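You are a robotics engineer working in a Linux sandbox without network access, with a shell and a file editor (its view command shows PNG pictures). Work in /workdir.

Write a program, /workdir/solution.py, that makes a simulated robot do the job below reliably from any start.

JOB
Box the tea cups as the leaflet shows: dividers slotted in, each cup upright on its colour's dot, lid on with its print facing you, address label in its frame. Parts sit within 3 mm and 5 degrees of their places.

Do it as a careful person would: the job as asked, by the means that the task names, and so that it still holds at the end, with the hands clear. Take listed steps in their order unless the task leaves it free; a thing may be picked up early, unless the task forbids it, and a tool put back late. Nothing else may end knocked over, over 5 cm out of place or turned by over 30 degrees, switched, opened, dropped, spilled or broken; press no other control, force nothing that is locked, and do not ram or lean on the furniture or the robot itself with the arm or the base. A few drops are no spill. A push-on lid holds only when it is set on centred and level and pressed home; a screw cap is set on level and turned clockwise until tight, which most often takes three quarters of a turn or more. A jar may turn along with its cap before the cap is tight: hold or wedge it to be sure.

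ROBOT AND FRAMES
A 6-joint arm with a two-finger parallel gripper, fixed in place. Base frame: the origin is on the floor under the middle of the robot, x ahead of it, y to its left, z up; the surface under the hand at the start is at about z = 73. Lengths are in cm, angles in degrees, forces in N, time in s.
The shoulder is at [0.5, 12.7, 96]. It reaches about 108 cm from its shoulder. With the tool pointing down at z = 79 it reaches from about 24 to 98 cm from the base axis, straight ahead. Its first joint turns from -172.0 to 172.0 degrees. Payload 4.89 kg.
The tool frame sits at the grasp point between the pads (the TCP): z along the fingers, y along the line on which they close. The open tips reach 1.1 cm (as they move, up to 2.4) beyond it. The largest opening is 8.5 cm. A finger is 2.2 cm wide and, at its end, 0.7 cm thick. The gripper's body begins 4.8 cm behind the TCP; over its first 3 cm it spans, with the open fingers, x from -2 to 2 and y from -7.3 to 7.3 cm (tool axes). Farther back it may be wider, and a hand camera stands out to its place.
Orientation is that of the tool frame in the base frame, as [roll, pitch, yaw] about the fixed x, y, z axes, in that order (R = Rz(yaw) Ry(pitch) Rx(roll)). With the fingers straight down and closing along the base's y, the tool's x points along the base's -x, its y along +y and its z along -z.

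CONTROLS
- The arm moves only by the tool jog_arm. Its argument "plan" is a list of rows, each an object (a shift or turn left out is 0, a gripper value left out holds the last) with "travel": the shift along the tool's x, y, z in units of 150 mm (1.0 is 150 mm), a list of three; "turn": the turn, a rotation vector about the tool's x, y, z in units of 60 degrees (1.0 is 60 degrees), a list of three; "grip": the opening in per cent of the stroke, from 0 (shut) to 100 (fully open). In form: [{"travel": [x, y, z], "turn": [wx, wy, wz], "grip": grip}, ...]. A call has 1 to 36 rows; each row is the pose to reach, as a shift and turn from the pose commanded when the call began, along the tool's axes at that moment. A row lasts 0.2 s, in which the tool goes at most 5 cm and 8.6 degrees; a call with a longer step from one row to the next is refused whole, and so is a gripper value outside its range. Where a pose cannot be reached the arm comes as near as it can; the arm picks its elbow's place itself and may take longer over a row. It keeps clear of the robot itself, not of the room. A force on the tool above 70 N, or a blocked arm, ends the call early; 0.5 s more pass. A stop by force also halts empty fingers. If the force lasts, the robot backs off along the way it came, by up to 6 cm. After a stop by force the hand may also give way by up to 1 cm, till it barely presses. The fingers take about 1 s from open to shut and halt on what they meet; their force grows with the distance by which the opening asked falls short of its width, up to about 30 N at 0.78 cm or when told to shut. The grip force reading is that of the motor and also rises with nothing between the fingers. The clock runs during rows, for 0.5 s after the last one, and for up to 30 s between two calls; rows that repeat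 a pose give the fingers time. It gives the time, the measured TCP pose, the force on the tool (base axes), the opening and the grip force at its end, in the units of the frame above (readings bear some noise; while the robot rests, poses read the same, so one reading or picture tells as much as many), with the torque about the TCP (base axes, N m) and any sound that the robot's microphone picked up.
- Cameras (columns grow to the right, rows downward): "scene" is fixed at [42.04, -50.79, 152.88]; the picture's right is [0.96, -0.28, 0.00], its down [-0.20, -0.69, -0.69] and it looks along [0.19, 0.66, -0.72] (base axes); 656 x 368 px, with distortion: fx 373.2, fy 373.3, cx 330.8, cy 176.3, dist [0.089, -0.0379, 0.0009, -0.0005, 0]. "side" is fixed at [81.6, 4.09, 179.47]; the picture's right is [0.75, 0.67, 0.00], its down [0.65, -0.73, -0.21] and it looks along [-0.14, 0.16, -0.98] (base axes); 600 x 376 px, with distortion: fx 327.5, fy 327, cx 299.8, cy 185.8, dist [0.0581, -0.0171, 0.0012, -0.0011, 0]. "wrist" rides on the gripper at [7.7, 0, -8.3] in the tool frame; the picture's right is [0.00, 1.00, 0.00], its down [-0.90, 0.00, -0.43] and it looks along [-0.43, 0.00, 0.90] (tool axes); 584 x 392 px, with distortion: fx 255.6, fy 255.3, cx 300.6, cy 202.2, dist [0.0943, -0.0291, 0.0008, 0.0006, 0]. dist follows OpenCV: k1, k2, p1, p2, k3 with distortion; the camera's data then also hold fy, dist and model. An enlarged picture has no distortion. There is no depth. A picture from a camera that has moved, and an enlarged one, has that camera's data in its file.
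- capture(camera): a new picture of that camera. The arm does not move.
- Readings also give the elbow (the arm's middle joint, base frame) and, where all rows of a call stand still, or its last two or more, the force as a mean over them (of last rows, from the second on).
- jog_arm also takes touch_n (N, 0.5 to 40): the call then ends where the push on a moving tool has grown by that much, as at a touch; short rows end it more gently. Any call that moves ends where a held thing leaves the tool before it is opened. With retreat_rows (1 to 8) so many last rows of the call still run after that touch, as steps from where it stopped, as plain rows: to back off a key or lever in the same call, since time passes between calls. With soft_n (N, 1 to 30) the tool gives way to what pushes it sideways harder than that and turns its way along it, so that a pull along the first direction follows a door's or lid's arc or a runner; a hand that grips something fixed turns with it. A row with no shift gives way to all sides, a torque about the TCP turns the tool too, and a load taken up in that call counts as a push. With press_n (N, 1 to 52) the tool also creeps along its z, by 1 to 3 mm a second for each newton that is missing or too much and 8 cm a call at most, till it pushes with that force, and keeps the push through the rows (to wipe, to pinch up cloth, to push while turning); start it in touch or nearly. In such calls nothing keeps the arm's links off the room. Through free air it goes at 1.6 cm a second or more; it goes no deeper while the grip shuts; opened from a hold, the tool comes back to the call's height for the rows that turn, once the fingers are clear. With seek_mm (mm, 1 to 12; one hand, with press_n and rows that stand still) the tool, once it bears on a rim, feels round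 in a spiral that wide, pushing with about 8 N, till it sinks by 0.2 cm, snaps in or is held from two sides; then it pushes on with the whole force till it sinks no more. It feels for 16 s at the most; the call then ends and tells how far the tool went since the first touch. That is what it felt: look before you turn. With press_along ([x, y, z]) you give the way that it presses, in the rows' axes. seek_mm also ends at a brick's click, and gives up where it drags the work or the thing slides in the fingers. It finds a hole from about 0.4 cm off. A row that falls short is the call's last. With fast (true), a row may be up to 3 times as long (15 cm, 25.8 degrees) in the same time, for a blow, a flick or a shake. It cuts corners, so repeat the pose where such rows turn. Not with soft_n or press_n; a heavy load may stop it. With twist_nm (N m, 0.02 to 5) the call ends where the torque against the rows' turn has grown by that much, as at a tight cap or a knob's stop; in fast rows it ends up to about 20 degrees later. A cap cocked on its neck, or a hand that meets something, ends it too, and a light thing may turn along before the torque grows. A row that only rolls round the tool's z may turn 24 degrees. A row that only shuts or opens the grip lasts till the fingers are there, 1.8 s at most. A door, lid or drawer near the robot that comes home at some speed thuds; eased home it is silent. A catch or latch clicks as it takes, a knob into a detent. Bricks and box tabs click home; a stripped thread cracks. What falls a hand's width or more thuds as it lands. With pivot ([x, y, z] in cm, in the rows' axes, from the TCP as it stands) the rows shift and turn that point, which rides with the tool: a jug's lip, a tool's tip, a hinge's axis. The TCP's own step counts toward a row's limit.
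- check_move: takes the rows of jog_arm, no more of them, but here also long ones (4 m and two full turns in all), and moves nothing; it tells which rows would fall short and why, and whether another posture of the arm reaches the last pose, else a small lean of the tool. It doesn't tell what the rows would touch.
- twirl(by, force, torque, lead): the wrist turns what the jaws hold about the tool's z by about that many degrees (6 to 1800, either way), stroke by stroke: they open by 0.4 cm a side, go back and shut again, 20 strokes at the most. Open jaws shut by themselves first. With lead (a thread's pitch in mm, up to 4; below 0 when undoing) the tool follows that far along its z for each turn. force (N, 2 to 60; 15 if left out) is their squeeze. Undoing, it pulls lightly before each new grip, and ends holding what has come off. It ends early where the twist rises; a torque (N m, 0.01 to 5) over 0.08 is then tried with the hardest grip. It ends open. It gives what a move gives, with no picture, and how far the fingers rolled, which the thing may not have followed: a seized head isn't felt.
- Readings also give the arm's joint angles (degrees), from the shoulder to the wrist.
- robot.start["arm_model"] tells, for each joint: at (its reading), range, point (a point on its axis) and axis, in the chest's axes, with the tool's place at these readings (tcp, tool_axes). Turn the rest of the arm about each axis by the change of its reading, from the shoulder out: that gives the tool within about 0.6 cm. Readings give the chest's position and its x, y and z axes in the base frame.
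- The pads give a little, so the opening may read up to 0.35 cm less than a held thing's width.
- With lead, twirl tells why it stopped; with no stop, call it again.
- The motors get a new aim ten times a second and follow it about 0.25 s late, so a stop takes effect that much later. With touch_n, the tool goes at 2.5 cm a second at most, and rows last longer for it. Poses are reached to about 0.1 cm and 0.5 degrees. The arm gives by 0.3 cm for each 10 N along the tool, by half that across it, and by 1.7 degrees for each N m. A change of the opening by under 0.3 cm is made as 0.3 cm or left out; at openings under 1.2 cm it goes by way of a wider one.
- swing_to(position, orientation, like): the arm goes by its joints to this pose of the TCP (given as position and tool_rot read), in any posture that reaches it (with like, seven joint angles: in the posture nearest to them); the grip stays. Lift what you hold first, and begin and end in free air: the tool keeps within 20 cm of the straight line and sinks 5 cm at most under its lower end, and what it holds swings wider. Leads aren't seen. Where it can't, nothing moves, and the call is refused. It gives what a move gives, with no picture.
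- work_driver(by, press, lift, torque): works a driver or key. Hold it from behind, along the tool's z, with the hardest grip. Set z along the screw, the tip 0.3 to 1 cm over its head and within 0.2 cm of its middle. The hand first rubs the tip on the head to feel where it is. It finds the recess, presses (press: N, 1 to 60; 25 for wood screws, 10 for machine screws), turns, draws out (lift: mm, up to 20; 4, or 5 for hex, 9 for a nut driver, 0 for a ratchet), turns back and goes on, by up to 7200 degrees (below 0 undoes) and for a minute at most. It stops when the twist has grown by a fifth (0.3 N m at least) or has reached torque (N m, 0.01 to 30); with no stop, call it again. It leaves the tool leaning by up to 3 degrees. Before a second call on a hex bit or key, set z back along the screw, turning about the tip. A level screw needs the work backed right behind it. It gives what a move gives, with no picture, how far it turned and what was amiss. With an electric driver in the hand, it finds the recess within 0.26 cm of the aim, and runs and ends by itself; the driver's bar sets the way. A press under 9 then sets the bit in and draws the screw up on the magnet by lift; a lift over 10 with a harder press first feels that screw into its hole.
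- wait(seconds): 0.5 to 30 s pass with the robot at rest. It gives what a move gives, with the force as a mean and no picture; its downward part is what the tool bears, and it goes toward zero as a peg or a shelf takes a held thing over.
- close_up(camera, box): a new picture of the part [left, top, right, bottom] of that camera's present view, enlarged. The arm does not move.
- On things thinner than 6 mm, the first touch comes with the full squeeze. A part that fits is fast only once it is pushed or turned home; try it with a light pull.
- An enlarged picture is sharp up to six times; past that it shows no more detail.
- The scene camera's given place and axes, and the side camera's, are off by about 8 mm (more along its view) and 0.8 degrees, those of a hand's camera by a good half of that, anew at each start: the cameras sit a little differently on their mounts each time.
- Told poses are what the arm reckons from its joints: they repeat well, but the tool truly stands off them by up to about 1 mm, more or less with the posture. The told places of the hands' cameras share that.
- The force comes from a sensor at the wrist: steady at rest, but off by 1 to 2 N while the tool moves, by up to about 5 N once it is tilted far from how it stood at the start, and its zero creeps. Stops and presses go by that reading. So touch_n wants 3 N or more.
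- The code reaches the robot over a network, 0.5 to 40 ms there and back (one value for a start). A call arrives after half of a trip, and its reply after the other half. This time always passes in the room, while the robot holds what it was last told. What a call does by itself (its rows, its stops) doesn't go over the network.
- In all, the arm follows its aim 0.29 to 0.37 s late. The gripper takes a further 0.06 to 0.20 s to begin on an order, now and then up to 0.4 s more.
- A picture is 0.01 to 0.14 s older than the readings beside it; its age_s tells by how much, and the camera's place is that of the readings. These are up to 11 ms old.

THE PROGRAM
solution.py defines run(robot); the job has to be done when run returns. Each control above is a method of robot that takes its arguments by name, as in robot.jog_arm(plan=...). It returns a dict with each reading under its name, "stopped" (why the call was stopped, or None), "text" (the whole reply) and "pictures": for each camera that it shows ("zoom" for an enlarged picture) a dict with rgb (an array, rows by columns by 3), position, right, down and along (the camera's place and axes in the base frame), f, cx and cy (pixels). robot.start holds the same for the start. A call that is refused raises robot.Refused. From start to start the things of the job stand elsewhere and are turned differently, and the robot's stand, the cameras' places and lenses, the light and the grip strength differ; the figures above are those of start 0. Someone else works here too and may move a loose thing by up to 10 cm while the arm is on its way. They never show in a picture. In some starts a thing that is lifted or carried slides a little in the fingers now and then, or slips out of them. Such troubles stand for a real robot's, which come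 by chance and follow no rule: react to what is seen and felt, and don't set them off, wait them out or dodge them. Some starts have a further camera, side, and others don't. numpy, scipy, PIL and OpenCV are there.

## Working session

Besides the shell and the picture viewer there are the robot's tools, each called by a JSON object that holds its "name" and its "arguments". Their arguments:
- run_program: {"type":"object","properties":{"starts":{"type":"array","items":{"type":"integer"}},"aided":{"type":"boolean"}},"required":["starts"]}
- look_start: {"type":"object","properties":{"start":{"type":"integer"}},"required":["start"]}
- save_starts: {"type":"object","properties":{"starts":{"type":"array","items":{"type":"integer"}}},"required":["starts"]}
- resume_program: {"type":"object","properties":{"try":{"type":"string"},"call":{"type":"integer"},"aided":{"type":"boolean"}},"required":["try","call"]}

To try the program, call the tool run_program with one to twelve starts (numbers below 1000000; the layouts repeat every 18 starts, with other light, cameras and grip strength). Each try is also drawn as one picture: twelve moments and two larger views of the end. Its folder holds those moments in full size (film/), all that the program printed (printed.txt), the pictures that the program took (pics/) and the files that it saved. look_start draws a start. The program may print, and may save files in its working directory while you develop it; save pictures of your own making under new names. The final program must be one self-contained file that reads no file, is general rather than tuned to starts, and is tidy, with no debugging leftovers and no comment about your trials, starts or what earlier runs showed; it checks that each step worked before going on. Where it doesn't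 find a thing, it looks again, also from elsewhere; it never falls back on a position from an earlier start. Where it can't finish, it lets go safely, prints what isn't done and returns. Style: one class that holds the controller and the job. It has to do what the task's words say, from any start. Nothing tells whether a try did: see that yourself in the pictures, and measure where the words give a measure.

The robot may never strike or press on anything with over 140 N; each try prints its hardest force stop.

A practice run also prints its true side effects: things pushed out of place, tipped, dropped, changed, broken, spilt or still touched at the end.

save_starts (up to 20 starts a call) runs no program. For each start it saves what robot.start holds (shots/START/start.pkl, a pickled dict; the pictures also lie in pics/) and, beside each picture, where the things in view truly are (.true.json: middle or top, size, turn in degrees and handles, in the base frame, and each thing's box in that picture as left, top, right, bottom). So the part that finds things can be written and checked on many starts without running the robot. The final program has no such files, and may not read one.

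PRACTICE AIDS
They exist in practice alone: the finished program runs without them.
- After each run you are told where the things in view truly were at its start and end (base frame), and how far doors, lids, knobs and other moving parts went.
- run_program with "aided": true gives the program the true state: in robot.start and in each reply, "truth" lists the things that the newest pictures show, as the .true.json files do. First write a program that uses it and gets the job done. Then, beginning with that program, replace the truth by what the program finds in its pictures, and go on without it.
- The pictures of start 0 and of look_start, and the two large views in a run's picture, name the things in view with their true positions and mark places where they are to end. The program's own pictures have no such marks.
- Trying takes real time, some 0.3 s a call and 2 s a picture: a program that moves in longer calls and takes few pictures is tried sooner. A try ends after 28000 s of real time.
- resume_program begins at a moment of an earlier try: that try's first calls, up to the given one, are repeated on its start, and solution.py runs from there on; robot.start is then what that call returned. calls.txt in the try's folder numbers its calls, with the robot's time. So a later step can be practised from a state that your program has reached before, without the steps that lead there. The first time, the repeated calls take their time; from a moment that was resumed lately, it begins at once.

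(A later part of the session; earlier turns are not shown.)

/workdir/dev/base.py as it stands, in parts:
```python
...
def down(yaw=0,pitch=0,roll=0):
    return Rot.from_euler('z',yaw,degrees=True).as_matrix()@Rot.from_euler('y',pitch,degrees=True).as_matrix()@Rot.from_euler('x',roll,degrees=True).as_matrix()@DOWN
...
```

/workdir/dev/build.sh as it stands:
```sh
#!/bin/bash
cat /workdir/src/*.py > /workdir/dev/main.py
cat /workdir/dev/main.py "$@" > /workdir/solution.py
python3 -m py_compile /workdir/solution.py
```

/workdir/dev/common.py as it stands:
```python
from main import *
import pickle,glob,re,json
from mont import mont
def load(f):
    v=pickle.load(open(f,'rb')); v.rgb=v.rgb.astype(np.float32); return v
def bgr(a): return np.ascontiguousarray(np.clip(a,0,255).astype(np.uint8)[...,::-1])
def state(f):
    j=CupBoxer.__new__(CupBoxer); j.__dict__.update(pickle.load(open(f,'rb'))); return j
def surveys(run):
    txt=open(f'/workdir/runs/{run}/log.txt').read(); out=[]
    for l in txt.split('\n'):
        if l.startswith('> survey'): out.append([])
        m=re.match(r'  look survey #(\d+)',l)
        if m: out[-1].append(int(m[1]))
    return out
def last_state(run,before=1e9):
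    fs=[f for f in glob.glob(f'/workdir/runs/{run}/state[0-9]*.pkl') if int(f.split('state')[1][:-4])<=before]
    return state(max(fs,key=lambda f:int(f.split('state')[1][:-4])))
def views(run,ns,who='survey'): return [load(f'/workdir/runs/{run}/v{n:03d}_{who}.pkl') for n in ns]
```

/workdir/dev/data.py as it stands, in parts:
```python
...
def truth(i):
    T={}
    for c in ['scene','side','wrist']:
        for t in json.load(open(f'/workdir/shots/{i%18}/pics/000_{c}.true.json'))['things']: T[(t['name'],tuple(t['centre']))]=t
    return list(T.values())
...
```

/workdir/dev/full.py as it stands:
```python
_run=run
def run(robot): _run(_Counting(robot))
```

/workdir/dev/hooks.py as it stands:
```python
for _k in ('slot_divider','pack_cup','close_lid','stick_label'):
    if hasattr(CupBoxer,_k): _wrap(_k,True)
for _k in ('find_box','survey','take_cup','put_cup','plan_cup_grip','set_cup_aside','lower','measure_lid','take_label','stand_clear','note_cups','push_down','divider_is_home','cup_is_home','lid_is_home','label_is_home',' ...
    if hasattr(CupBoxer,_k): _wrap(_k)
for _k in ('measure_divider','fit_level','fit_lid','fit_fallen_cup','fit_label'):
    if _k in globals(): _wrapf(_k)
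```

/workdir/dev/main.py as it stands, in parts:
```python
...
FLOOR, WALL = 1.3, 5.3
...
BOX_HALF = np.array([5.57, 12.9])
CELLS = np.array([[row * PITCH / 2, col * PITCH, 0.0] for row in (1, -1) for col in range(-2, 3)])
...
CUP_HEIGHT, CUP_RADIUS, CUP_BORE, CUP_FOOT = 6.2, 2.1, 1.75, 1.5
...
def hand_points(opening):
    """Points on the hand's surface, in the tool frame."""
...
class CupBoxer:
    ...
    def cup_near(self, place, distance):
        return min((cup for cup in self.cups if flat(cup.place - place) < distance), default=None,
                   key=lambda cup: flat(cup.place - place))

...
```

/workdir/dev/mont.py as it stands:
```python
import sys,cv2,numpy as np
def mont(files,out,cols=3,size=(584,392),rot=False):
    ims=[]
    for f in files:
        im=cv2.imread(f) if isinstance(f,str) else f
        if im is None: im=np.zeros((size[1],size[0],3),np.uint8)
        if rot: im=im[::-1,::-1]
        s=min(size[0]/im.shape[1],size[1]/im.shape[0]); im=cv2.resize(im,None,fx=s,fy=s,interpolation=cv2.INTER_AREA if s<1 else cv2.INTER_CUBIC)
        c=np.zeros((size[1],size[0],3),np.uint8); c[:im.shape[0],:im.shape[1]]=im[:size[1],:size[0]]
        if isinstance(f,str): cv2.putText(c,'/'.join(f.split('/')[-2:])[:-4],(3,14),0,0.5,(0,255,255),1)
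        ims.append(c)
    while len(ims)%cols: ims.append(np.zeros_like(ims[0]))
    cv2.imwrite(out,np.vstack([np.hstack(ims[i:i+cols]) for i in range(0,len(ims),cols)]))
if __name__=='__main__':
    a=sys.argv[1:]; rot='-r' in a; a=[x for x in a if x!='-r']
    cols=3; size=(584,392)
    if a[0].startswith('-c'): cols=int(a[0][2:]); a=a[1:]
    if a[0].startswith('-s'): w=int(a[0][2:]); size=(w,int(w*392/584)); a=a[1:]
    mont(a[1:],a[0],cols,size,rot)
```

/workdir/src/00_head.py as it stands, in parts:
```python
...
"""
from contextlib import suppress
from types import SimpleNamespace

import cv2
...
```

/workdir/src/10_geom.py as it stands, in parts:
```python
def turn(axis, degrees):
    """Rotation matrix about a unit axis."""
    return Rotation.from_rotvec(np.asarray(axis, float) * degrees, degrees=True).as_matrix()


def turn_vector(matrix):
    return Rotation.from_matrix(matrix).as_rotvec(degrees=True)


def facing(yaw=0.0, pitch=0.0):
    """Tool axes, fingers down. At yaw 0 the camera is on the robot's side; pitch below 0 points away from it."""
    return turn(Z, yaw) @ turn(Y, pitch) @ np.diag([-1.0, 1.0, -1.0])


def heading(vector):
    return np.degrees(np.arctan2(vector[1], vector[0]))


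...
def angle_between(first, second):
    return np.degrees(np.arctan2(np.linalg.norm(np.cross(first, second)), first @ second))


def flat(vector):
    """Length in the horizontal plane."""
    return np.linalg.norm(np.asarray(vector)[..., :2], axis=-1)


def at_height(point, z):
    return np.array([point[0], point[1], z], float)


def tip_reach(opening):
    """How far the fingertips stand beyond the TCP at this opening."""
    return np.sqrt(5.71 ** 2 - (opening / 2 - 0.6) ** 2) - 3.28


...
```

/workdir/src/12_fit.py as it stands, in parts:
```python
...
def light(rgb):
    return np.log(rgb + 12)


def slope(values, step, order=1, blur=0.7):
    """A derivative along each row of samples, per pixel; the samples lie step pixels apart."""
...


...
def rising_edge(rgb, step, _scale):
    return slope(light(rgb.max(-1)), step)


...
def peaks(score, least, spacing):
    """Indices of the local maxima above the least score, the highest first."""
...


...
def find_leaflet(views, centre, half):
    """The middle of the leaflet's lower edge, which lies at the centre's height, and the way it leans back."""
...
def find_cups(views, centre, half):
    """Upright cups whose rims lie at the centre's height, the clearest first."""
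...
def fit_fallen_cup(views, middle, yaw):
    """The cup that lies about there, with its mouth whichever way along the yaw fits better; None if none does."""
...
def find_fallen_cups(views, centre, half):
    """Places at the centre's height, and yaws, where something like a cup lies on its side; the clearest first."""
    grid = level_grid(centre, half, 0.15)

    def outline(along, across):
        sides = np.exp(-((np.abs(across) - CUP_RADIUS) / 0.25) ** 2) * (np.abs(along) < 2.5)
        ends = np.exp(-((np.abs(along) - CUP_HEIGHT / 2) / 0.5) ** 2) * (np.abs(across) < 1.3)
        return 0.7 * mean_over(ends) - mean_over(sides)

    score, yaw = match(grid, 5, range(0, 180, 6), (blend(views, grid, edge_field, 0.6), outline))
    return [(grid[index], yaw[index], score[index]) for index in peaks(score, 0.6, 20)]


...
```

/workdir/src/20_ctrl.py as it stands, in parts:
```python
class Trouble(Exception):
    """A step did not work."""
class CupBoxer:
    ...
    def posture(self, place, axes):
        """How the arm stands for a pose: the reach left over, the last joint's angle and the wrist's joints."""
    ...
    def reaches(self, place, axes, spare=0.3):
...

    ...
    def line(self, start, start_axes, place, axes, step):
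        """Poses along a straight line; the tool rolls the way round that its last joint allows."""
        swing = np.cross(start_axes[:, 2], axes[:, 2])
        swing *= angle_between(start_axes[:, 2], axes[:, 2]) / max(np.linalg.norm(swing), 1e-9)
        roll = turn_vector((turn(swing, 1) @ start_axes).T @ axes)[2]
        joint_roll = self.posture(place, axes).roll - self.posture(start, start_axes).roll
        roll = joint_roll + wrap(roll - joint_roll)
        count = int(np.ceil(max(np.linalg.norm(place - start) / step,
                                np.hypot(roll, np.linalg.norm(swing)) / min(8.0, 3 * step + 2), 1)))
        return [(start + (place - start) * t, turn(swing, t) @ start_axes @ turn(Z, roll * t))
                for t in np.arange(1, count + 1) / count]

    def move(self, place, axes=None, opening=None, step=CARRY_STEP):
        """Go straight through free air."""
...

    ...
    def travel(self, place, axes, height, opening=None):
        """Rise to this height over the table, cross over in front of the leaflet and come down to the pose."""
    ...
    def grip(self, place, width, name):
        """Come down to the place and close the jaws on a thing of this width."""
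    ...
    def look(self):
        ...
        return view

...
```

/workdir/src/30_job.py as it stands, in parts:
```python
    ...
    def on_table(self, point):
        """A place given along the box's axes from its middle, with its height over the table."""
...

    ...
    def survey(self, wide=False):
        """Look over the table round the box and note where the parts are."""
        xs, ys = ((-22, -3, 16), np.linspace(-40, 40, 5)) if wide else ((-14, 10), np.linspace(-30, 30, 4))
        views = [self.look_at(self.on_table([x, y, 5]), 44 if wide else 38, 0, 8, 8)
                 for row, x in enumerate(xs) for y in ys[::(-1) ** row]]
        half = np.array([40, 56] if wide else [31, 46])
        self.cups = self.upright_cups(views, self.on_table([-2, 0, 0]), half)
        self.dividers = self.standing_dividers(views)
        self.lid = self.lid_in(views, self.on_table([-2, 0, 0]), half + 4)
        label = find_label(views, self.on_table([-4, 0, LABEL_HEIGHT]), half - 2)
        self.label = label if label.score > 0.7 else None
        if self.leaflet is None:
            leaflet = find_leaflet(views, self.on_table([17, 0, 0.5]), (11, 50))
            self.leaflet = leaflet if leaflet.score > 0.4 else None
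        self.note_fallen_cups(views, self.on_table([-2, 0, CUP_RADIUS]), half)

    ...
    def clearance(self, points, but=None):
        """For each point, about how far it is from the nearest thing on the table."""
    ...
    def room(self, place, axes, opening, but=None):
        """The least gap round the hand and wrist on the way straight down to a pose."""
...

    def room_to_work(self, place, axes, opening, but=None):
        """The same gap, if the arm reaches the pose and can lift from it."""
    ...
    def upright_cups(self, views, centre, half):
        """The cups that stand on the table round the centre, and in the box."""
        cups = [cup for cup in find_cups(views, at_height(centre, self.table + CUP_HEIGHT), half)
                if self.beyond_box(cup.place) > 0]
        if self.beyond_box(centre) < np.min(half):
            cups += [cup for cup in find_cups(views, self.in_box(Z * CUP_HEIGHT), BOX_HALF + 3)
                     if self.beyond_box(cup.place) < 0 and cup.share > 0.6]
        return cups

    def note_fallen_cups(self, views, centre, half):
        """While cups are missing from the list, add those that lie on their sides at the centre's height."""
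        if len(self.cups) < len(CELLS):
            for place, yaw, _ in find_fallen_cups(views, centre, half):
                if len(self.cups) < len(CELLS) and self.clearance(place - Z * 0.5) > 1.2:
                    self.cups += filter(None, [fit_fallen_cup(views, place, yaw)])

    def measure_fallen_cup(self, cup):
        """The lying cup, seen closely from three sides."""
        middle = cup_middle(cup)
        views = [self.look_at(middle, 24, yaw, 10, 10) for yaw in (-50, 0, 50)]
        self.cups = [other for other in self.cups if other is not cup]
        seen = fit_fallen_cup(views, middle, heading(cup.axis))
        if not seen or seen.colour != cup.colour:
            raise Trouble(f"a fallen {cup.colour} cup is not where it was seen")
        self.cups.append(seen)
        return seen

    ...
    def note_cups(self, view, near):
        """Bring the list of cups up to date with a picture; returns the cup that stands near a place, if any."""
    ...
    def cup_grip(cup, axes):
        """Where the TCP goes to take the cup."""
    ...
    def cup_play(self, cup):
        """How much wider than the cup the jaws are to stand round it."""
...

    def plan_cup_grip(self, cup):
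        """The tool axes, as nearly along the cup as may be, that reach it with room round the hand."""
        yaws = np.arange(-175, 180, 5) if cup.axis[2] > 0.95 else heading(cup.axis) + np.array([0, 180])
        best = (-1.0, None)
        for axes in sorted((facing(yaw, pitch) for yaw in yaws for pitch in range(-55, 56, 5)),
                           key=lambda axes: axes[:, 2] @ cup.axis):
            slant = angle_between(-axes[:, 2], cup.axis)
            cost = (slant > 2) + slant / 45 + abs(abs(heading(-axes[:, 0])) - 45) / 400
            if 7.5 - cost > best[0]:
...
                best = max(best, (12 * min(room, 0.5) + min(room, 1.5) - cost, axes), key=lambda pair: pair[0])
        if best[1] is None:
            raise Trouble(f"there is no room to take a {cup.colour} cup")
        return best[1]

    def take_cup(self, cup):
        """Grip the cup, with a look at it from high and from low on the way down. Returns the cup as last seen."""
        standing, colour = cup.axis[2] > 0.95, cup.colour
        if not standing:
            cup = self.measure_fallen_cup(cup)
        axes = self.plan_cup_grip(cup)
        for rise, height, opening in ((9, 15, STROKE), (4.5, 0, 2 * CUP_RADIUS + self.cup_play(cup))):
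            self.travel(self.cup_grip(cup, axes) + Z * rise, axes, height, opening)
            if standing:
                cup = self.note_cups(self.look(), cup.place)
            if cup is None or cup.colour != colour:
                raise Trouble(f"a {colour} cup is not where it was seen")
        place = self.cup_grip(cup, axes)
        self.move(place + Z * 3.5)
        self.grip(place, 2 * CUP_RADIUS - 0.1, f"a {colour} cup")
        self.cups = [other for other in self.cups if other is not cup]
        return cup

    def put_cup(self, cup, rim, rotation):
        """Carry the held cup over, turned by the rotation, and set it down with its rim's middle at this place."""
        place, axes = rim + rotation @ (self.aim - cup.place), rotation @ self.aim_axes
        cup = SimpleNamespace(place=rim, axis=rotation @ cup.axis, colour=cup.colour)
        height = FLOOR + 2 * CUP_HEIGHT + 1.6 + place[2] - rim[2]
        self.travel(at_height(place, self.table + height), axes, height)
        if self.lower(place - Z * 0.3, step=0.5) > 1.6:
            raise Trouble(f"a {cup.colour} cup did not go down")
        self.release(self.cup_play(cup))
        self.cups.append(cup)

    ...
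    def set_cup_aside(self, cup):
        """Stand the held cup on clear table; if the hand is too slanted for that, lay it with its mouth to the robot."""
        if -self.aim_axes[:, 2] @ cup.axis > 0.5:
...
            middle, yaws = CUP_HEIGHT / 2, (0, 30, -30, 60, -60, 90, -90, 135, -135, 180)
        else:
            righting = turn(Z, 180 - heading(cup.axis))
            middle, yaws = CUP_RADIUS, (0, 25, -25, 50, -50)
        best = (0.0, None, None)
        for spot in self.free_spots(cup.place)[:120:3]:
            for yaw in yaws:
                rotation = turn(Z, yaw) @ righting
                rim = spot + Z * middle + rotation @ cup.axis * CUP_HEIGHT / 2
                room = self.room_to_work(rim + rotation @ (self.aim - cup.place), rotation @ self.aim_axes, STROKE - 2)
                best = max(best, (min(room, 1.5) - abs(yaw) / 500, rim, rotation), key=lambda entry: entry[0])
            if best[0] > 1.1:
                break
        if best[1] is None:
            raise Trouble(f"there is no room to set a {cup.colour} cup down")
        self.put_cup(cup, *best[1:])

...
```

```bash
cd /workdir && python3 - <<'E'
p='src/12_fit.py'; s=open(p).read()
s=s.replace("    return slope(light(rgb.max(-1)), step)\n","    return slope(np.sqrt(rgb.max(-1)), step) / 4\n")
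s=s.replace("peaks(score, 0.6, 20)]","peaks(score, 0.8, 20)]")
open(p,'w').write(s)
p='src/30_job.py'; s=open(p).read()
s=s.replace("cup.share > 0.6]","cup.share > 0.5]")
old=s[s.index('    def note_fallen_cups'):s.index('    def measure_fallen_cup')]
s=s.replace(old,'''    def note_fallen_cups(self, views, centre, half):
        """While cups are missing from the list, add those that lie on their sides on the table or on the box."""
        for rise, half in ((0, half), (WALL, BOX_HALF + 4), (FLOOR + CUP_HEIGHT, BOX_HALF + 4)):
            if len(self.cups) < len(CELLS):
                for place, yaw, _ in find_fallen_cups(views, centre + Z * (rise + CUP_RADIUS), half):
                    if len(self.cups) < len(CELLS) and self.clearance(place - Z * 0.5) > 1.2:
                        self.cups += filter(None, [fit_fallen_cup(views, place, yaw)])

''')
s=s.replace("self.note_fallen_cups(views, self.on_table([-2, 0, CUP_RADIUS]), half)","self.note_fallen_cups(views, self.on_table([-2, 0, 0]), half)")
open(p,'w').write(s)
E
dev/build.sh; cd dev; cat > t9.py <<'E'
from common import *
import time
for run in ('018_start0','018_start12','018_start4','018_start5','018_start10','018_start15'):
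    j=last_state(run); txt=open(f'../runs/{run}/log.txt').read(); S=[]
    for m in re.finditer(r'look take_cup #(\d+)\n> note_cups view \[(.*?)\]',txt):
        v=load(f'../runs/{run}/v{int(m[1]):03d}_take_cup.pkl'); P=np.array(eval(m[2]))
        C=[c for c in find_cups([v],P,5) if flat(c.place-P)<2.4]; S.append((round(C[0].share,2),round(float(C[0].score),2),C[0].colour) if C else (0,0,m[1]))
    print(run,len(S),sorted(S)[:5])
for run in ('018_start15','018_start5','018_start10'):
    V=views(run,surveys(run)[0]); j=last_state(run,60)
    j.leaflet=find_leaflet(V, j.on_table([17, 0, 0.5]), (11, 50)); j.cups=j.upright_cups(V,j.on_table([-2,0,0]),np.array([31,46]))
    for c in j.cups:
        t=time.time()
        try:
            R=j.plan_cup_grip(c); print(c.colour,c.place.round(1),'yaw %.0f tilt %.0f'%(heading(-R[:,0]),angle_between(R[:,2],-Z)),'room %.2f'%j.room(j.cup_grip(c,R),R,4.2+j.cup_play(c),c),round(time.time()-t,1))
        except Trouble as e: print(c.colour,c.place.round(1),e)
E
python3 t9.py 2>&1 | sed 's/np.float64//g; s/((/(/g'
```

```text
018_start0 14 [(0, 0, '188'), (0, 0, '238'), (0.52), 0.88, 'white'), (0.58), 0.91, 'white'), (0.71), 0.86, 'yellow')]
018_start12 24 [(0.58), 0.76, 'white'), (0.6), 0.77, 'white'), (0.69), 0.9, 'yellow'), (0.71), 0.76, 'white'), (0.75), 0.75, 'white')]
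018_start4 22 [(0.62), 0.88, 'white'), (0.65), 0.9, 'yellow'), (0.71), 0.89, 'white'), (0.73), 0.92, 'yellow'), (0.75), 0.78, 'yellow')]
018_start5 26 [(0, 0, '120'), (0.56), 0.89, 'blue'), (0.58), 0.83, 'yellow'), (0.6), 0.9, 'blue'), (0.62), 0.84, 'yellow')]
018_start10 29 [(0, 0, '171'), (0.56), 0.87, 'white'), (0.56), 0.92, 'white'), (0.75), 0.86, 'blue'), (0.75), 0.9, 'blue')]
018_start15 18 [(0.56), 0.86, 'yellow'), (0.62), 0.82, 'red'), (0.62), 0.91, 'yellow'), (0.71), 0.84, 'yellow'), (0.79), 0.84, 'green')]
white [59.4 36.  79.2] yaw 45 tilt 0 room 2.66 0.1
white [77.7 36.8 79.2] yaw -45 tilt 0 room 2.06 0.1
red [63.4 53.1 79.2] yaw -45 tilt 0 room 4.63 0.1
yellow [94.9 48.6 79.2] yaw 35 tilt 25 room 1.65 0.1
blue [70.3 29.7 79.2] yaw -45 tilt 0 room 1.97 0.1
yellow [101.9  45.4  79.2] there is no room to take a yellow cup
green [57.7 29.  79.2] yaw 45 tilt 0 room 2.66 0.1
blue [77.  46.1 79.2] yaw -45 tilt 0 room 3.58 0.1
red [88.4 44.  79.2] yaw 45 tilt 5 room 3.41 0.1
green [72.  14.8 79.2] yaw -20 tilt 0 room 1.61 0.1
white [71.  46.6 79.1] yaw -45 tilt 0 room 1.85 0.1
blue [44.8 23.6 79.1] yaw -45 tilt 0 room 2.43 0.1
white [56.5 39.1 79.1] yaw -25 tilt 0 room 1.71 0.1
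red [59.5 64.1 79.1] yaw -45 tilt 0 room 4.63 0.1
yellow [55.8 24.6 79.1] yaw -40 tilt 0 room 1.57 0.1
yellow [41.7 32.2 79.1] yaw -45 tilt 0 room 3.27 0.1
red [62.4 55.1 79.1] yaw -45 tilt 0 room 2.20 0.1
green [44.6 45.3 79.1] yaw -45 tilt 0 room 2.68 0.1
green [54.7 49.4 79.1] yaw -45 tilt 0 room 2.20 0.1
blue [90.9 52.6 79.1] there is no room to take a blue cup
white [68.7 52.4 79.2] yaw -45 tilt 0 room 4.13 0.1
green [59.6 32.4 79.2] yaw -45 tilt 0 room 3.72 0.1
blue [75.2 36.5 79.2] yaw -45 tilt 0 room 2.73 0.1
yellow [90.  54.7 79.2] yaw 40 tilt 20 room 2.70 0.1
white [93.6 35.5 79.2] yaw 65 tilt 10 room 1.64 0.1
blue [98.7 48.9 79.2] yaw 40 tilt 35 room 1.73 0.1
red [70.2 22.6 79.2] yaw -45 tilt 0 room 2.03 0.1
yellow [95.  28.7 79.2] yaw -45 tilt 10 room 1.91 0.1
green [79.1 51.7 79.2] yaw -45 tilt 0 room 2.74 0.1
red [72.  43.2 79.2] yaw -45 tilt 0 room 2.74 0.1
```

```bash
cd /workdir/dev; cat > t9.py <<'E'
from common import *
import time
for run,P in (('018_start15',(101.9,45.4)),('018_start5',(90.9,52.6))):
    V=views(run,surveys(run)[0]); j=last_state(run,60)
    j.leaflet=find_leaflet(V, j.on_table([17, 0, 0.5]), (11, 50)); j.cups=j.upright_cups(V,j.on_table([-2,0,0]),np.array([31,46]))
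    c=j.cup_near(np.array([*P,0]),2); j.cups=[c]; print(c,j.leaflet,j.arm)
    out=[]
    for yaw in range(-175,180,5):
        for pitch in range(-60,61,5):
            R=facing(yaw,pitch); p=j.cup_grip(c,R)
            if j.reaches(p,R):
                hand=p+hand_points(6.0)@R.T; J=j.posture(p,R).joints; rises=np.arange(0,10,3)[:,None,None]*Z
                g=j.clearance(hand+rises,c); k=np.unravel_index(g.argmin(),g.shape); gj=j.clearance(J+rises,c)-6.5
                out.append((round(min(g.min(),gj.min()),2),yaw,pitch,round(g.min(),2),hand_points(6.0)[k[1]].round(1).tolist(),k[0],gj.min(0).round(1).tolist(),round(j.posture(p,R).spare,1),j.reaches(p+Z*4.5,R,.1)))
    for o in sorted(out,reverse=True)[:10]: print(o)
E
python3 t9.py 2>&1 | sed 's/np.float64//g; s/np.int64//g; s/((/(/g'; python3 - <<'E'
import pickle
s=pickle.load(open('/workdir/shots/5/start.pkl','rb')); print(s['arm_model'], s['chest position'])
E
```

```text
namespace(place=array([101.851839  ,  45.35095282,  79.18947108]), axis=array([0., 0., 1.]), colour='yellow', share=(1.0), score=(0.8667893863080542)) namespace(place=array([95.07143275, 16.24365456, 73.48947108]), yaw=(0.0), score=(0.8270065784454346)) namespace(shoulder=array([ 6.000e+00, -2.000e-02,  9.601e+01]), length=(81.68833130798976), offset=(13.401784999999997), link=(10.001754478443404), tool=(24.208011052967205))
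(0.52), 5, -50, (0.52), [-1.8, -6.5, -4.4], (0), [9.0, 4.0, 1.5, 1.5], (0.7), np.True_)
(0.21), 10, -50, (0.21), [0.0, -6.5, -4.4], (0), [9.0, 2.5, 1.4, 1.4], (1.2), np.True_)
(0.18), 10, -45, (0.18), [0.0, -6.5, -4.4], (0), [10.7, 3.7, 3.7, 3.7], (0.6), np.True_)
(-0.03), 15, -45, (-0.03), [0.0, -6.5, -4.4], (0), [10.7, 3.6, 3.6, 3.6], (1.0), np.True_)
(-0.12), 15, -50, (-0.12), [0.0, -6.5, -4.4], (0), [9.0, 1.4, 1.4, 1.4], (1.6), np.True_)
(-0.52), 20, -40, (-0.52), [1.8, -6.5, -4.4], (0), [12.3, 5.9, 5.9, 5.9], (0.4), np.True_)
(-0.57), 20, -45, (-0.57), [1.8, -6.5, -4.4], (0), [10.7, 3.6, 3.6, 3.6], (1.3), np.True_)
(-0.66), 20, -50, (-0.66), [1.8, -6.5, -4.4], (0), [9.0, 1.3, 1.3, 1.3], (1.9), np.True_)
(-0.73), 25, -40, (-0.73), [1.8, -6.5, -4.4], (0), [11.9, 5.9, 5.9, 5.9], (0.5), np.True_)
(-0.83), 25, -45, (-0.83), [1.8, -6.5, -4.4], (0), [10.7, 3.7, 3.7, 3.7], (1.4), np.True_)
namespace(place=array([90.85433121, 52.60323087, 79.08222654]), axis=array([0., 0., 1.]), colour='blue', share=(0.5664335664335665), score=(0.7587273918310106)) namespace(place=array([79.20835752, 26.42985222, 73.38222654]), yaw=(0.0), score=(0.8250845074653625)) namespace(shoulder=array([ 6.000e+00, -1.000e-02,  9.601e+01]), length=(81.70153145686854), offset=(13.403020000000001), link=(9.99599526604576), tool=(24.207003136778606))
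(-0.77), 160, 55, (-0.77), [1.4, 6.2, -2.2], (0), [9.2, 8.2, 2.6, 0.7], (1.2), np.True_)
(-0.77), -20, -55, (-0.77), [-1.4, -6.2, -2.2], (0), [9.2, 8.2, 2.6, 0.7], (1.2), np.True_)
(-0.86), 160, 50, (-0.86), [1.4, 6.2, -2.2], (0), [9.0, 7.6, 3.2, 3.2], (1.3), np.True_)
(-0.86), -20, -50, (-0.86), [-1.4, -6.2, -2.2], (0), [9.0, 7.6, 3.2, 3.2], (1.3), np.True_)
(-0.96), 160, 45, (-0.96), [1.4, 6.2, -2.2], (0), [8.7, 6.9, 5.5, 5.5], (1.2), np.True_)
(-0.96), -20, -45, (-0.96), [-1.4, -6.2, -2.2], (0), [8.7, 6.9, 5.5, 5.5], (1.2), np.True_)
(-1.07), 160, 40, (-1.07), [1.4, 6.2, -2.2], (0), [8.1, 7.6, 7.6, 6.3], (0.8), np.True_)
(-1.07), -20, -40, (-1.07), [-1.4, -6.2, -2.2], (0), [8.1, 7.6, 7.6, 6.3], (0.8), np.True_)
(-1.1), 165, 55, (-1.1), [1.4, 6.2, -2.2], (0), [9.7, 6.8, 1.2, 0.3], (2.3), np.True_)
(-1.1), -15, -55, (-1.1), [-1.4, -6.2, -2.2], (0), [9.7, 6.8, 1.2, 0.3], (2.3), np.True_)
{'at': [-27.66, 1.23, 0.0, 104.98, 106.19, 90.01, -27.71], 'range': [[-170.0, 170.0], [-95.0, 112.0], [0.0, 0.0], [2.0, 164.0], [-66.0, 273.0], [-170.0, 170.0], [-175.0, 175.0]], 'point': [[6.0, 0.0, 0.0], [12.41, 12.22, 0.0], [12.41, 12.22, 0.0], [7.13, 0.2, 42.49], [40.47, -17.28, 31.55], [46.37, -6.03, 31.55], [55.22, -10.67, 21.54]], 'axis': [[0.0, 0.0, 1.0], [0.4643, 0.8857, 0.0], [0.0, 0.0, 0.0], [0.4643, 0.8857, 0.0], [-0.4643, -0.8857, 0.0], [-0.8857, 0.4643, 0.0003], [-0.0003, 0.0, -1.0]], 'slides': [False, False, False, False, False, False, False], 'tcp': [55.22, -10.68, 7.34], 'tool_axes': [[-1.0, -0.0008, 0.0003], [-0.0008, 1.0, 0.0], [-0.0003, 0.0, -1.0]]} [0.0, -0.01, 96.01]
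```

View /workdir/runs/018_start5/film.png

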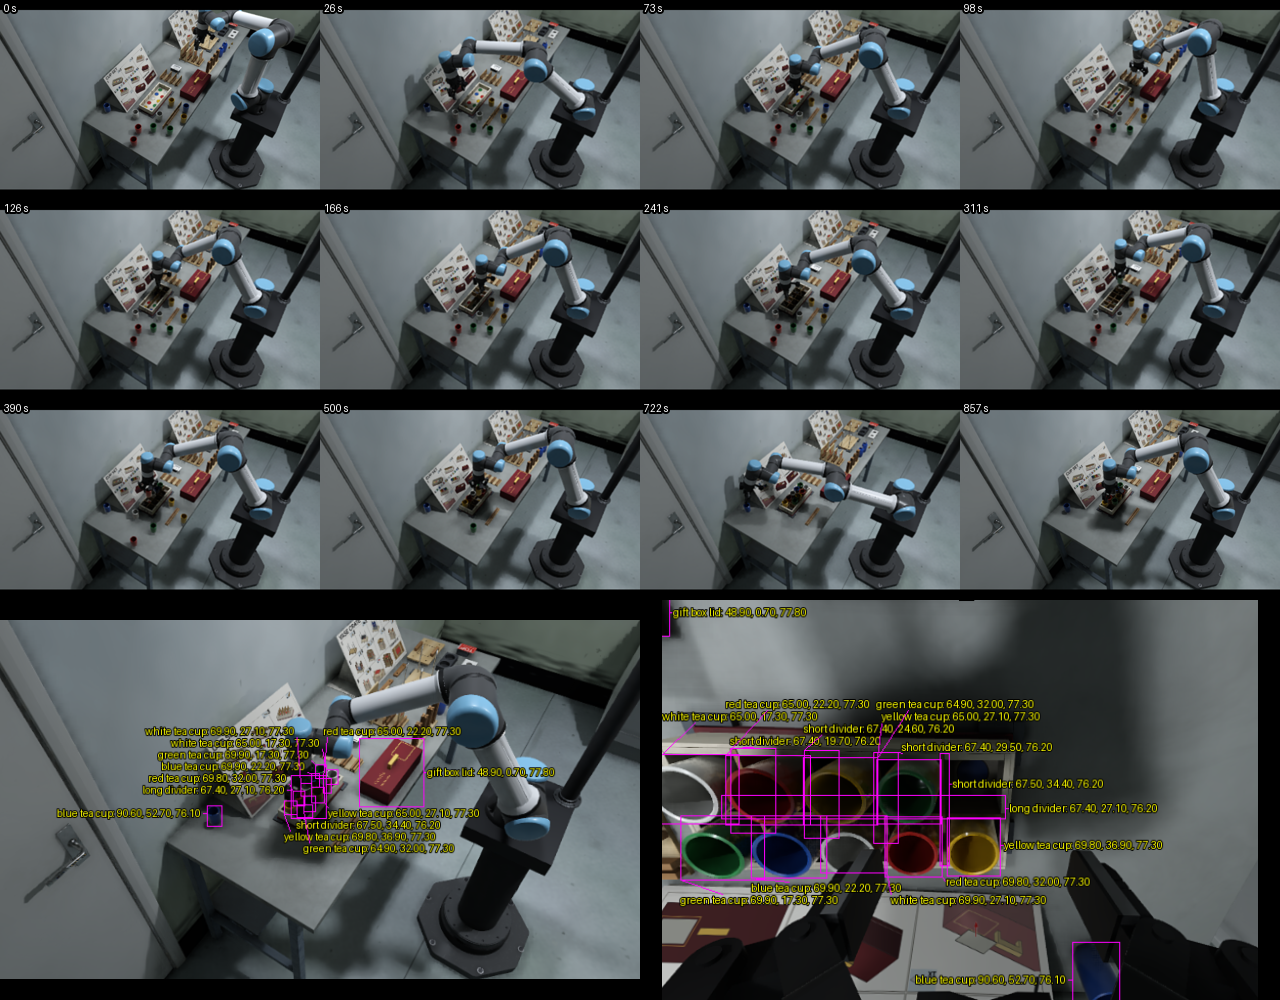

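```bash
cd /workdir/dev; cat > t9.py <<'E'
from common import *
import time
for run,P in (('018_start15',(101.9,45.4)),('018_start5',(90.9,52.6))):
    V=views(run,surveys(run)[0]); j=last_state(run,60)
    j.leaflet=find_leaflet(V, j.on_table([17, 0, 0.5]), (11, 50)); j.cups=j.upright_cups(V,j.on_table([-2,0,0]),np.array([31,46]))
    c=j.cup_near(np.array([*P,0]),2); j.cups=[c]
    for lean in (0,8,-8,16,-16,24,-24):
      out=[]
      for yaw in range(-100,100,5):
        for pitch in range(-55,56,5):
            R=turn(Z,yaw)@turn(X,lean)@facing(0,pitch); p=j.cup_grip(c,R)
            if j.reaches(p,R):
                hand=p+hand_points(6.0)@R.T; J=j.posture(p,R).joints; rises=np.arange(0,10,3)[:,None,None]*Z
                g=j.clearance(hand+rises,c); k=np.unravel_index(g.argmin(),g.shape); gj=j.clearance(J+rises,c)-6.5
                out.append((round(min(g.min(),gj.min()),2),lean,yaw,pitch,round(g.min(),2),hand_points(6.0)[k[1]].round(1).tolist(),k[0],gj.min(0).round(1).tolist(),round(j.posture(p,R).spare,1),j.reaches(p+Z*4.5,R,.1)))
      for o in sorted(out,reverse=True)[:2]: print(o)
E
python3 t9.py 2>&1 | sed 's/np.float64//g; s/np.int64//g; s/((/(/g'
```

```text
(0.52), 0, 5, -50, (0.52), [-1.8, -6.5, -4.4], (0), [9.0, 4.0, 1.5, 1.5], (0.7), np.True_)
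(0.21), 0, 10, -50, (0.21), [0.0, -6.5, -4.4], (0), [9.0, 2.5, 1.4, 1.4], (1.2), np.True_)
(0.43), 8, 0, -50, (0.43), [-1.6, -6.4, -3.3], (0), [8.8, 3.5, 1.2, 1.2], (0.9), np.True_)
(0.23), 8, 0, -45, (0.23), [-1.8, -6.5, -4.4], (0), [10.5, 3.5, 3.5, 3.5], (0.5), np.True_)
(0.55), -8, 10, -50, (0.55), [1.6, -6.4, -3.3], (0), [8.8, 4.6, 1.3, 1.3], (0.5), np.True_)
(0.37), -8, 15, -45, (0.37), [1.6, -6.4, -3.3], (0), [10.5, 3.5, 3.5, 3.5], (0.5), np.True_)
(0.58), 16, -10, -50, (0.58), [-1.6, -6.4, -3.3], (0), [8.4, 4.7, 0.7, 0.7], (0.5), np.True_)
(0.46), 16, -10, -45, (0.46), [-1.6, -6.4, -3.3], (0), [10.0, 3.9, 2.8, 2.8], (0.5), np.True_)
(0.68), -16, 15, -50, (0.68), [1.6, -6.4, -3.3], (0), [8.4, 5.0, 0.7, 0.7], (0.4), np.True_)
(0.56), -16, 20, -45, (0.56), [1.8, -6.5, -4.4], (0), [10.0, 4.1, 2.8, 2.8], (0.4), np.True_)
(0.7), 24, -20, -40, (0.7), [-1.6, -6.4, -3.3], (0), [10.5, 3.7, 3.5, 3.5], (0.3), np.True_)
(0.52), 24, -15, -45, (0.52), [-1.6, -6.4, -3.3], (0), [9.1, 3.4, 1.5, 1.5], (0.9), np.True_)
(0.68), -24, 25, -45, (0.68), [1.8, -6.5, -4.4], (0), [9.1, 4.7, 1.6, 1.6], (0.4), np.True_)
(0.6), -24, 35, -40, (0.6), [1.8, -6.5, -4.4], (0), [10.5, 3.4, 3.4, 3.4], (0.7), np.True_)
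(-0.77), 0, -20, -55, (-0.77), [-1.4, -6.2, -2.2], (0), [9.2, 8.2, 2.6, 0.7], (1.2), np.True_)
(-0.86), 0, -20, -50, (-0.86), [-1.4, -6.2, -2.2], (0), [9.0, 7.6, 3.2, 3.2], (1.3), np.True_)
(-0.48), 8, -30, -50, (-0.48), [-1.4, -6.2, -2.2], (0), [8.7, 8.5, 3.3, 3.3], (0.6), np.True_)
(-0.64), 8, -30, -45, (-0.64), [-1.4, -6.2, -2.2], (0), [8.5, 7.5, 5.5, 5.5], (0.8), np.True_)
(-0.62), -8, -15, -55, (-0.62), [-1.4, -6.2, -2.2], (0), [9.2, 8.4, 2.9, 0.6], (1.0), np.True_)
(-0.67), -8, -15, -50, (-0.67), [-1.4, -6.2, -2.2], (0), [8.9, 8.1, 3.1, 3.1], (0.9), np.True_)
(-0.21), 16, -40, -40, (-0.21), [-1.4, -6.2, -2.2], (0), [8.2, 7.1, 6.7, 6.1], (0.7), np.True_)
(-0.26), 16, -35, -50, (-0.26), [-1.4, -6.2, -2.2], (0), [8.9, 8.3, 2.8, 2.5], (0.9), np.True_)
(-0.58), -16, -10, -50, (-0.58), [1.4, -6.2, -2.2], (0), [8.8, 8.6, 3.0, 2.6], (0.6), np.True_)
(-0.65), -16, -10, -55, (-0.65), [1.4, -6.2, -2.2], (0), [9.1, 8.7, 3.1, 0.1], (0.9), np.True_)
(0.68), 24, -50, -40, (0.68), [-1.4, -6.2, -2.2], (0), [8.3, 8.0, 5.7, 5.7], (0.3), np.True_)
(0.61), 24, -55, -30, (0.61), [-2.0, -6.7, -5.5], (0), [7.8, 8.6, 8.6, 6.3], (0.6), np.True_)
(-0.13), -24, 75, -5, (-0.13), [8.8, -1.5, -8.2], (0), [5.9, 11.2, 8.6, 5.9], (0.6), np.True_)
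(-0.29), -24, 60, -10, (-0.29), [2.0, -7.3, -7.8], (0), [6.2, 11.4, 8.7, 6.0], (0.6), np.True_)
```

```bash
cd /workdir && python3 - <<'E'
p='src/10_geom.py'; s=open(p).read()
s=s.replace('''def facing(yaw=0.0, pitch=0.0):
    """Tool axes, fingers down. At yaw 0 the camera is on the robot's side; pitch below 0 points away from it."""
    return turn(Z, yaw) @ turn(Y, pitch) @ np.diag([-1.0, 1.0, -1.0])
''','''def facing(yaw=0.0, pitch=0.0, lean=0.0):
    """Tool axes, fingers down. At yaw 0 the camera is on the robot's side; pitch below 0 points away from it.

    The lean is the slope of the line on which the jaws close.
    """
    return Rotation.from_euler("ZXY", [yaw, lean, pitch], degrees=True).as_matrix() * [-1.0, 1.0, -1.0]
''')
open(p,'w').write(s)
p='src/30_job.py'; s=open(p).read()
old=s[s.index('    def plan_cup_grip'):s.index('    def put_cup')]
s=s.replace(old,'''    def plan_cup_grip(self, cup):
        """The tool axes, as nearly along the cup as may be, that reach it with room round the hand."""
        def cost(axes):
            slant = angle_between(-axes[:, 2], cup.axis)
            return (slant > 2) + slant / 45 + 4 * abs(axes[2, 1]) + abs(abs(heading(-axes[:, 0])) - 45) / 400

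        if cup.axis[2] > 0.95:
            yaws, leans = np.arange(-175, 180, 5), (0, 12, -12, 24, -24)
        else:
            yaws, leans = heading(cup.axis) + np.array([0, 180]), (0,)
        best = (-2.0, None)
        for axes in sorted((facing(*angles) for angles in product(yaws, range(-55, 56, 5), leans)), key=cost):
            if 7.5 - cost(axes) < best[0]:
                break
            room = self.room_to_work(self.cup_grip(cup, axes), axes, 2 * CUP_RADIUS + self.cup_play(cup), cup)
            best = max(best, (12 * min(room, 0.5) + min(room, 1.5) - cost(axes), axes), key=lambda pair: pair[0])
        if best[1] is None:
            raise Trouble(f"there is no room to take a {cup.colour} cup")
        return best[1]

    def take_cup(self, cup):
        """Grip the cup, with fresh looks at it on the way. Returns the cup as it sits between the pads."""
        standing, colour = cup.axis[2] > 0.95, cup.colour
        if not standing:
            cup = self.measure_fallen_cup(cup)
        axes = self.plan_cup_grip(cup)
        for rise, height in ((9, 15), (4.5, 0)):
            self.travel(self.cup_grip(cup, axes) + Z * rise, axes, height, 2 * CUP_RADIUS + self.cup_play(cup))
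            if standing:
                cup = self.note_cups(self.look(), cup.place)
            if cup is None or cup.colour != colour:
                raise Trouble(f"a {colour} cup is not where it was seen")
        place = self.cup_grip(cup, axes)
        self.move(place + Z * 3.5)
        self.grip(place, 2 * CUP_RADIUS - 0.1, f"a {colour} cup")
        self.cups = [other for other in self.cups if other is not cup]
        squared = rotation_onto(cup.axis, cup.axis - axes[:, 1] * (axes[:, 1] @ cup.axis))
        pinch = place + axes[:, 2] * (tip_reach(2 * CUP_RADIUS) - 1.0)
        return SimpleNamespace(place=pinch + squared @ (cup.place - pinch), axis=squared @ cup.axis, colour=colour)

''')
s=s.replace("righting = turn(np.cross(cup.axis, Z) / max(flat(cup.axis), 1e-9), angle_between(cup.axis, Z))","righting = rotation_onto(cup.axis, Z)")
open(p,'w').write(s)
p='src/10_geom.py'; s=open(p).read()
s=s.replace('''def flat(vector):''','''def rotation_onto(first, second):
    """The least rotation that turns the first direction into the second."""
    axis = np.cross(first, second)
    return turn(axis / max(np.linalg.norm(axis), 1e-12), angle_between(first, second))


def flat(vector):''')
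open(p,'w').write(s)
p='src/20_ctrl.py'; s=open(p).read()
s=s.replace('''        swing = np.cross(start_axes[:, 2], axes[:, 2])
        swing *= angle_between(start_axes[:, 2], axes[:, 2]) / max(np.linalg.norm(swing), 1e-9)
''','''        swing = turn_vector(rotation_onto(start_axes[:, 2], axes[:, 2]))
''')
open(p,'w').write(s)
p='src/00_head.py'; s=open(p).read()
s=s.replace("from contextlib import suppress\n","from contextlib import suppress\nfrom itertools import product\n")
open(p,'w').write(s)
E
dev/build.sh; cd dev; cat > t9.py <<'E'
from common import *
import time,data
assert np.allclose(facing(20,30,10),turn(Z,20)@turn(X,10)@turn(Y,30)@np.diag([-1,1,-1]))
J0=last_state('018_start5',60)
leaf={0:(11.2,-7.4,2),10:(12.5,-13.7,0),5:(11.7,-.7,0),12:(11.2,.1,0),13:(12.5,.7,1),15:(12.5,-.9,0),17:(12.5,-6.1,0),2:(12,-.1,-1),4:(10.7,-4.9,0),8:(11.7,-1.7,1)}
for i in range(18):
    T=data.truth(i); j=last_state('018_start5',60)
    B=np.array([t for t in T if 'long' in t['name']][0]['centre'][:2])+[17.5,-6]; d=at_height(B-j.box[:2],0)
    j.box=j.box+d; j.racks=[(p+d,y,h) for p,y,h in j.racks]; j.lid.place=j.lid.place+d; j.label.place=j.label.place+d
    lf=leaf.get(i,(11.5,0,0)); j.leaflet=SimpleNamespace(place=j.box+[lf[0],lf[1],-.8],yaw=lf[2])
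    j.cups=[SimpleNamespace(place=at_height(t['centre'],j.table+6.2),axis=Z,colour=t['name'].split()[0]) for t in T if 'tea cup' in t['name']]
    order=['green','blue','white','red','yellow','white','red','yellow','green','blue']; out=[]
    for col in order:
        c=min((c for c in j.cups if c.colour==col),key=lambda c:flat(c.place-j.arm.shoulder)); t=time.time()
        try:
            R=j.plan_cup_grip(c); room=j.room(j.cup_grip(c,R),R,4.2+j.cup_play(c),c)
            if room<1.4 or R[2,2]>-0.999: out.append('%s yaw %.0f tilt %.0f lean %.0f room %.2f %.0fs'%(c.place.round()[:2],heading(-R[:,0]),angle_between(R[:,2],-Z),np.degrees(np.arcsin(R[2,1])),room,time.time()-t))
        except Trouble as e: out.append(f'{c.place.round()} NONE')
        j.cups=[o for o in j.cups if o is not c]
    print(i,'' if i in leaf else '(leaflet guessed)',' | '.join(out))
E
python3 t9.py 2>&1 | sed 's/np.float64//g; s/np.int64//g; s/((/(/g'
```

```text
0  [89. 46.] yaw 45 tilt 10 lean 0 room 4.26 0s
1 (leaflet guessed) [81. 53.] yaw -30 tilt 5 lean -0 room 1.20 1s | [87. 61.] yaw 40 tilt 25 lean 0 room 1.61 0s | [80. 60.] yaw 45 tilt 10 lean 0 room 3.86 0s | [88. 50.] yaw 45 tilt 10 lean 0 room 3.99 0s
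2  [ 63. -23.] yaw -15 tilt 0 lean 0 room 1.25 0s
3 (leaflet guessed) [94. 44.] yaw 45 tilt 20 lean -0 room 1.63 0s
4  [84. 49.] yaw 45 tilt 5 lean 0 room 4.44 0s | [97. 40.] yaw -20 tilt 25 lean 0 room 1.58 0s
5  [91. 53.] yaw -68 tilt 38 lean 24 room 0.73 3s
6 (leaflet guessed) [89. 37.] yaw -70 tilt 20 lean 0 room 0.78 1s
7 (leaflet guessed) [82. 57.] yaw 45 tilt 10 lean 0 room 4.26 0s
8  [86. 25.] yaw -60 tilt 0 lean 0 room 1.25 0s | [94. 42.] yaw 45 tilt 15 lean 0 room 4.08 0s
9 (leaflet guessed) [94. 47.] yaw -15 tilt 30 lean -0 room 1.87 0s
10  [95. 29.] yaw -45 tilt 10 lean -0 room 1.89 0s | [93. 36.] yaw 45 tilt 10 lean 0 room 3.84 0s | [90. 55.] yaw 45 tilt 20 lean -0 room 2.43 0s | [98. 49.] yaw 45 tilt 35 lean 0 room 3.49 0s
11 (leaflet guessed) [97. 41.] yaw -82 tilt 24 lean 24 room 0.18 3s
12  [70. 52.] yaw 40 tilt 0 lean 0 room 1.12 0s | [78. 60.] yaw 45 tilt 5 lean 0 room 2.35 0s | [90. 42.] yaw 45 tilt 5 lean 0 room 2.53 0s | [90. 57.] yaw 45 tilt 25 lean 0 room 3.76 0s
13  [90. 58.] yaw 40 tilt 25 lean 0 room 1.56 0s | [84. 52.] yaw 45 tilt 5 lean 0 room 3.99 0s
14 (leaflet guessed) [93. 52.] yaw 45 tilt 25 lean 0 room 1.85 0s | [83. 60.] yaw 45 tilt 15 lean 0 room 4.08 0s
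15  [95. 48.] yaw 35 tilt 25 lean 0 room 1.66 0s | [88. 44.] yaw 45 tilt 5 lean 0 room 3.40 0s | [102.  45.] yaw 5 tilt 50 lean -0 room 0.58 1s
16 (leaflet guessed) 
17  
```

```bash
cd /workdir && sed -i "s/'fallen_cups'/'measure_fallen_cup'/" dev/hooks.py && dev/build.sh dev/log.py dev/full.py
```

```text
(no output)
```

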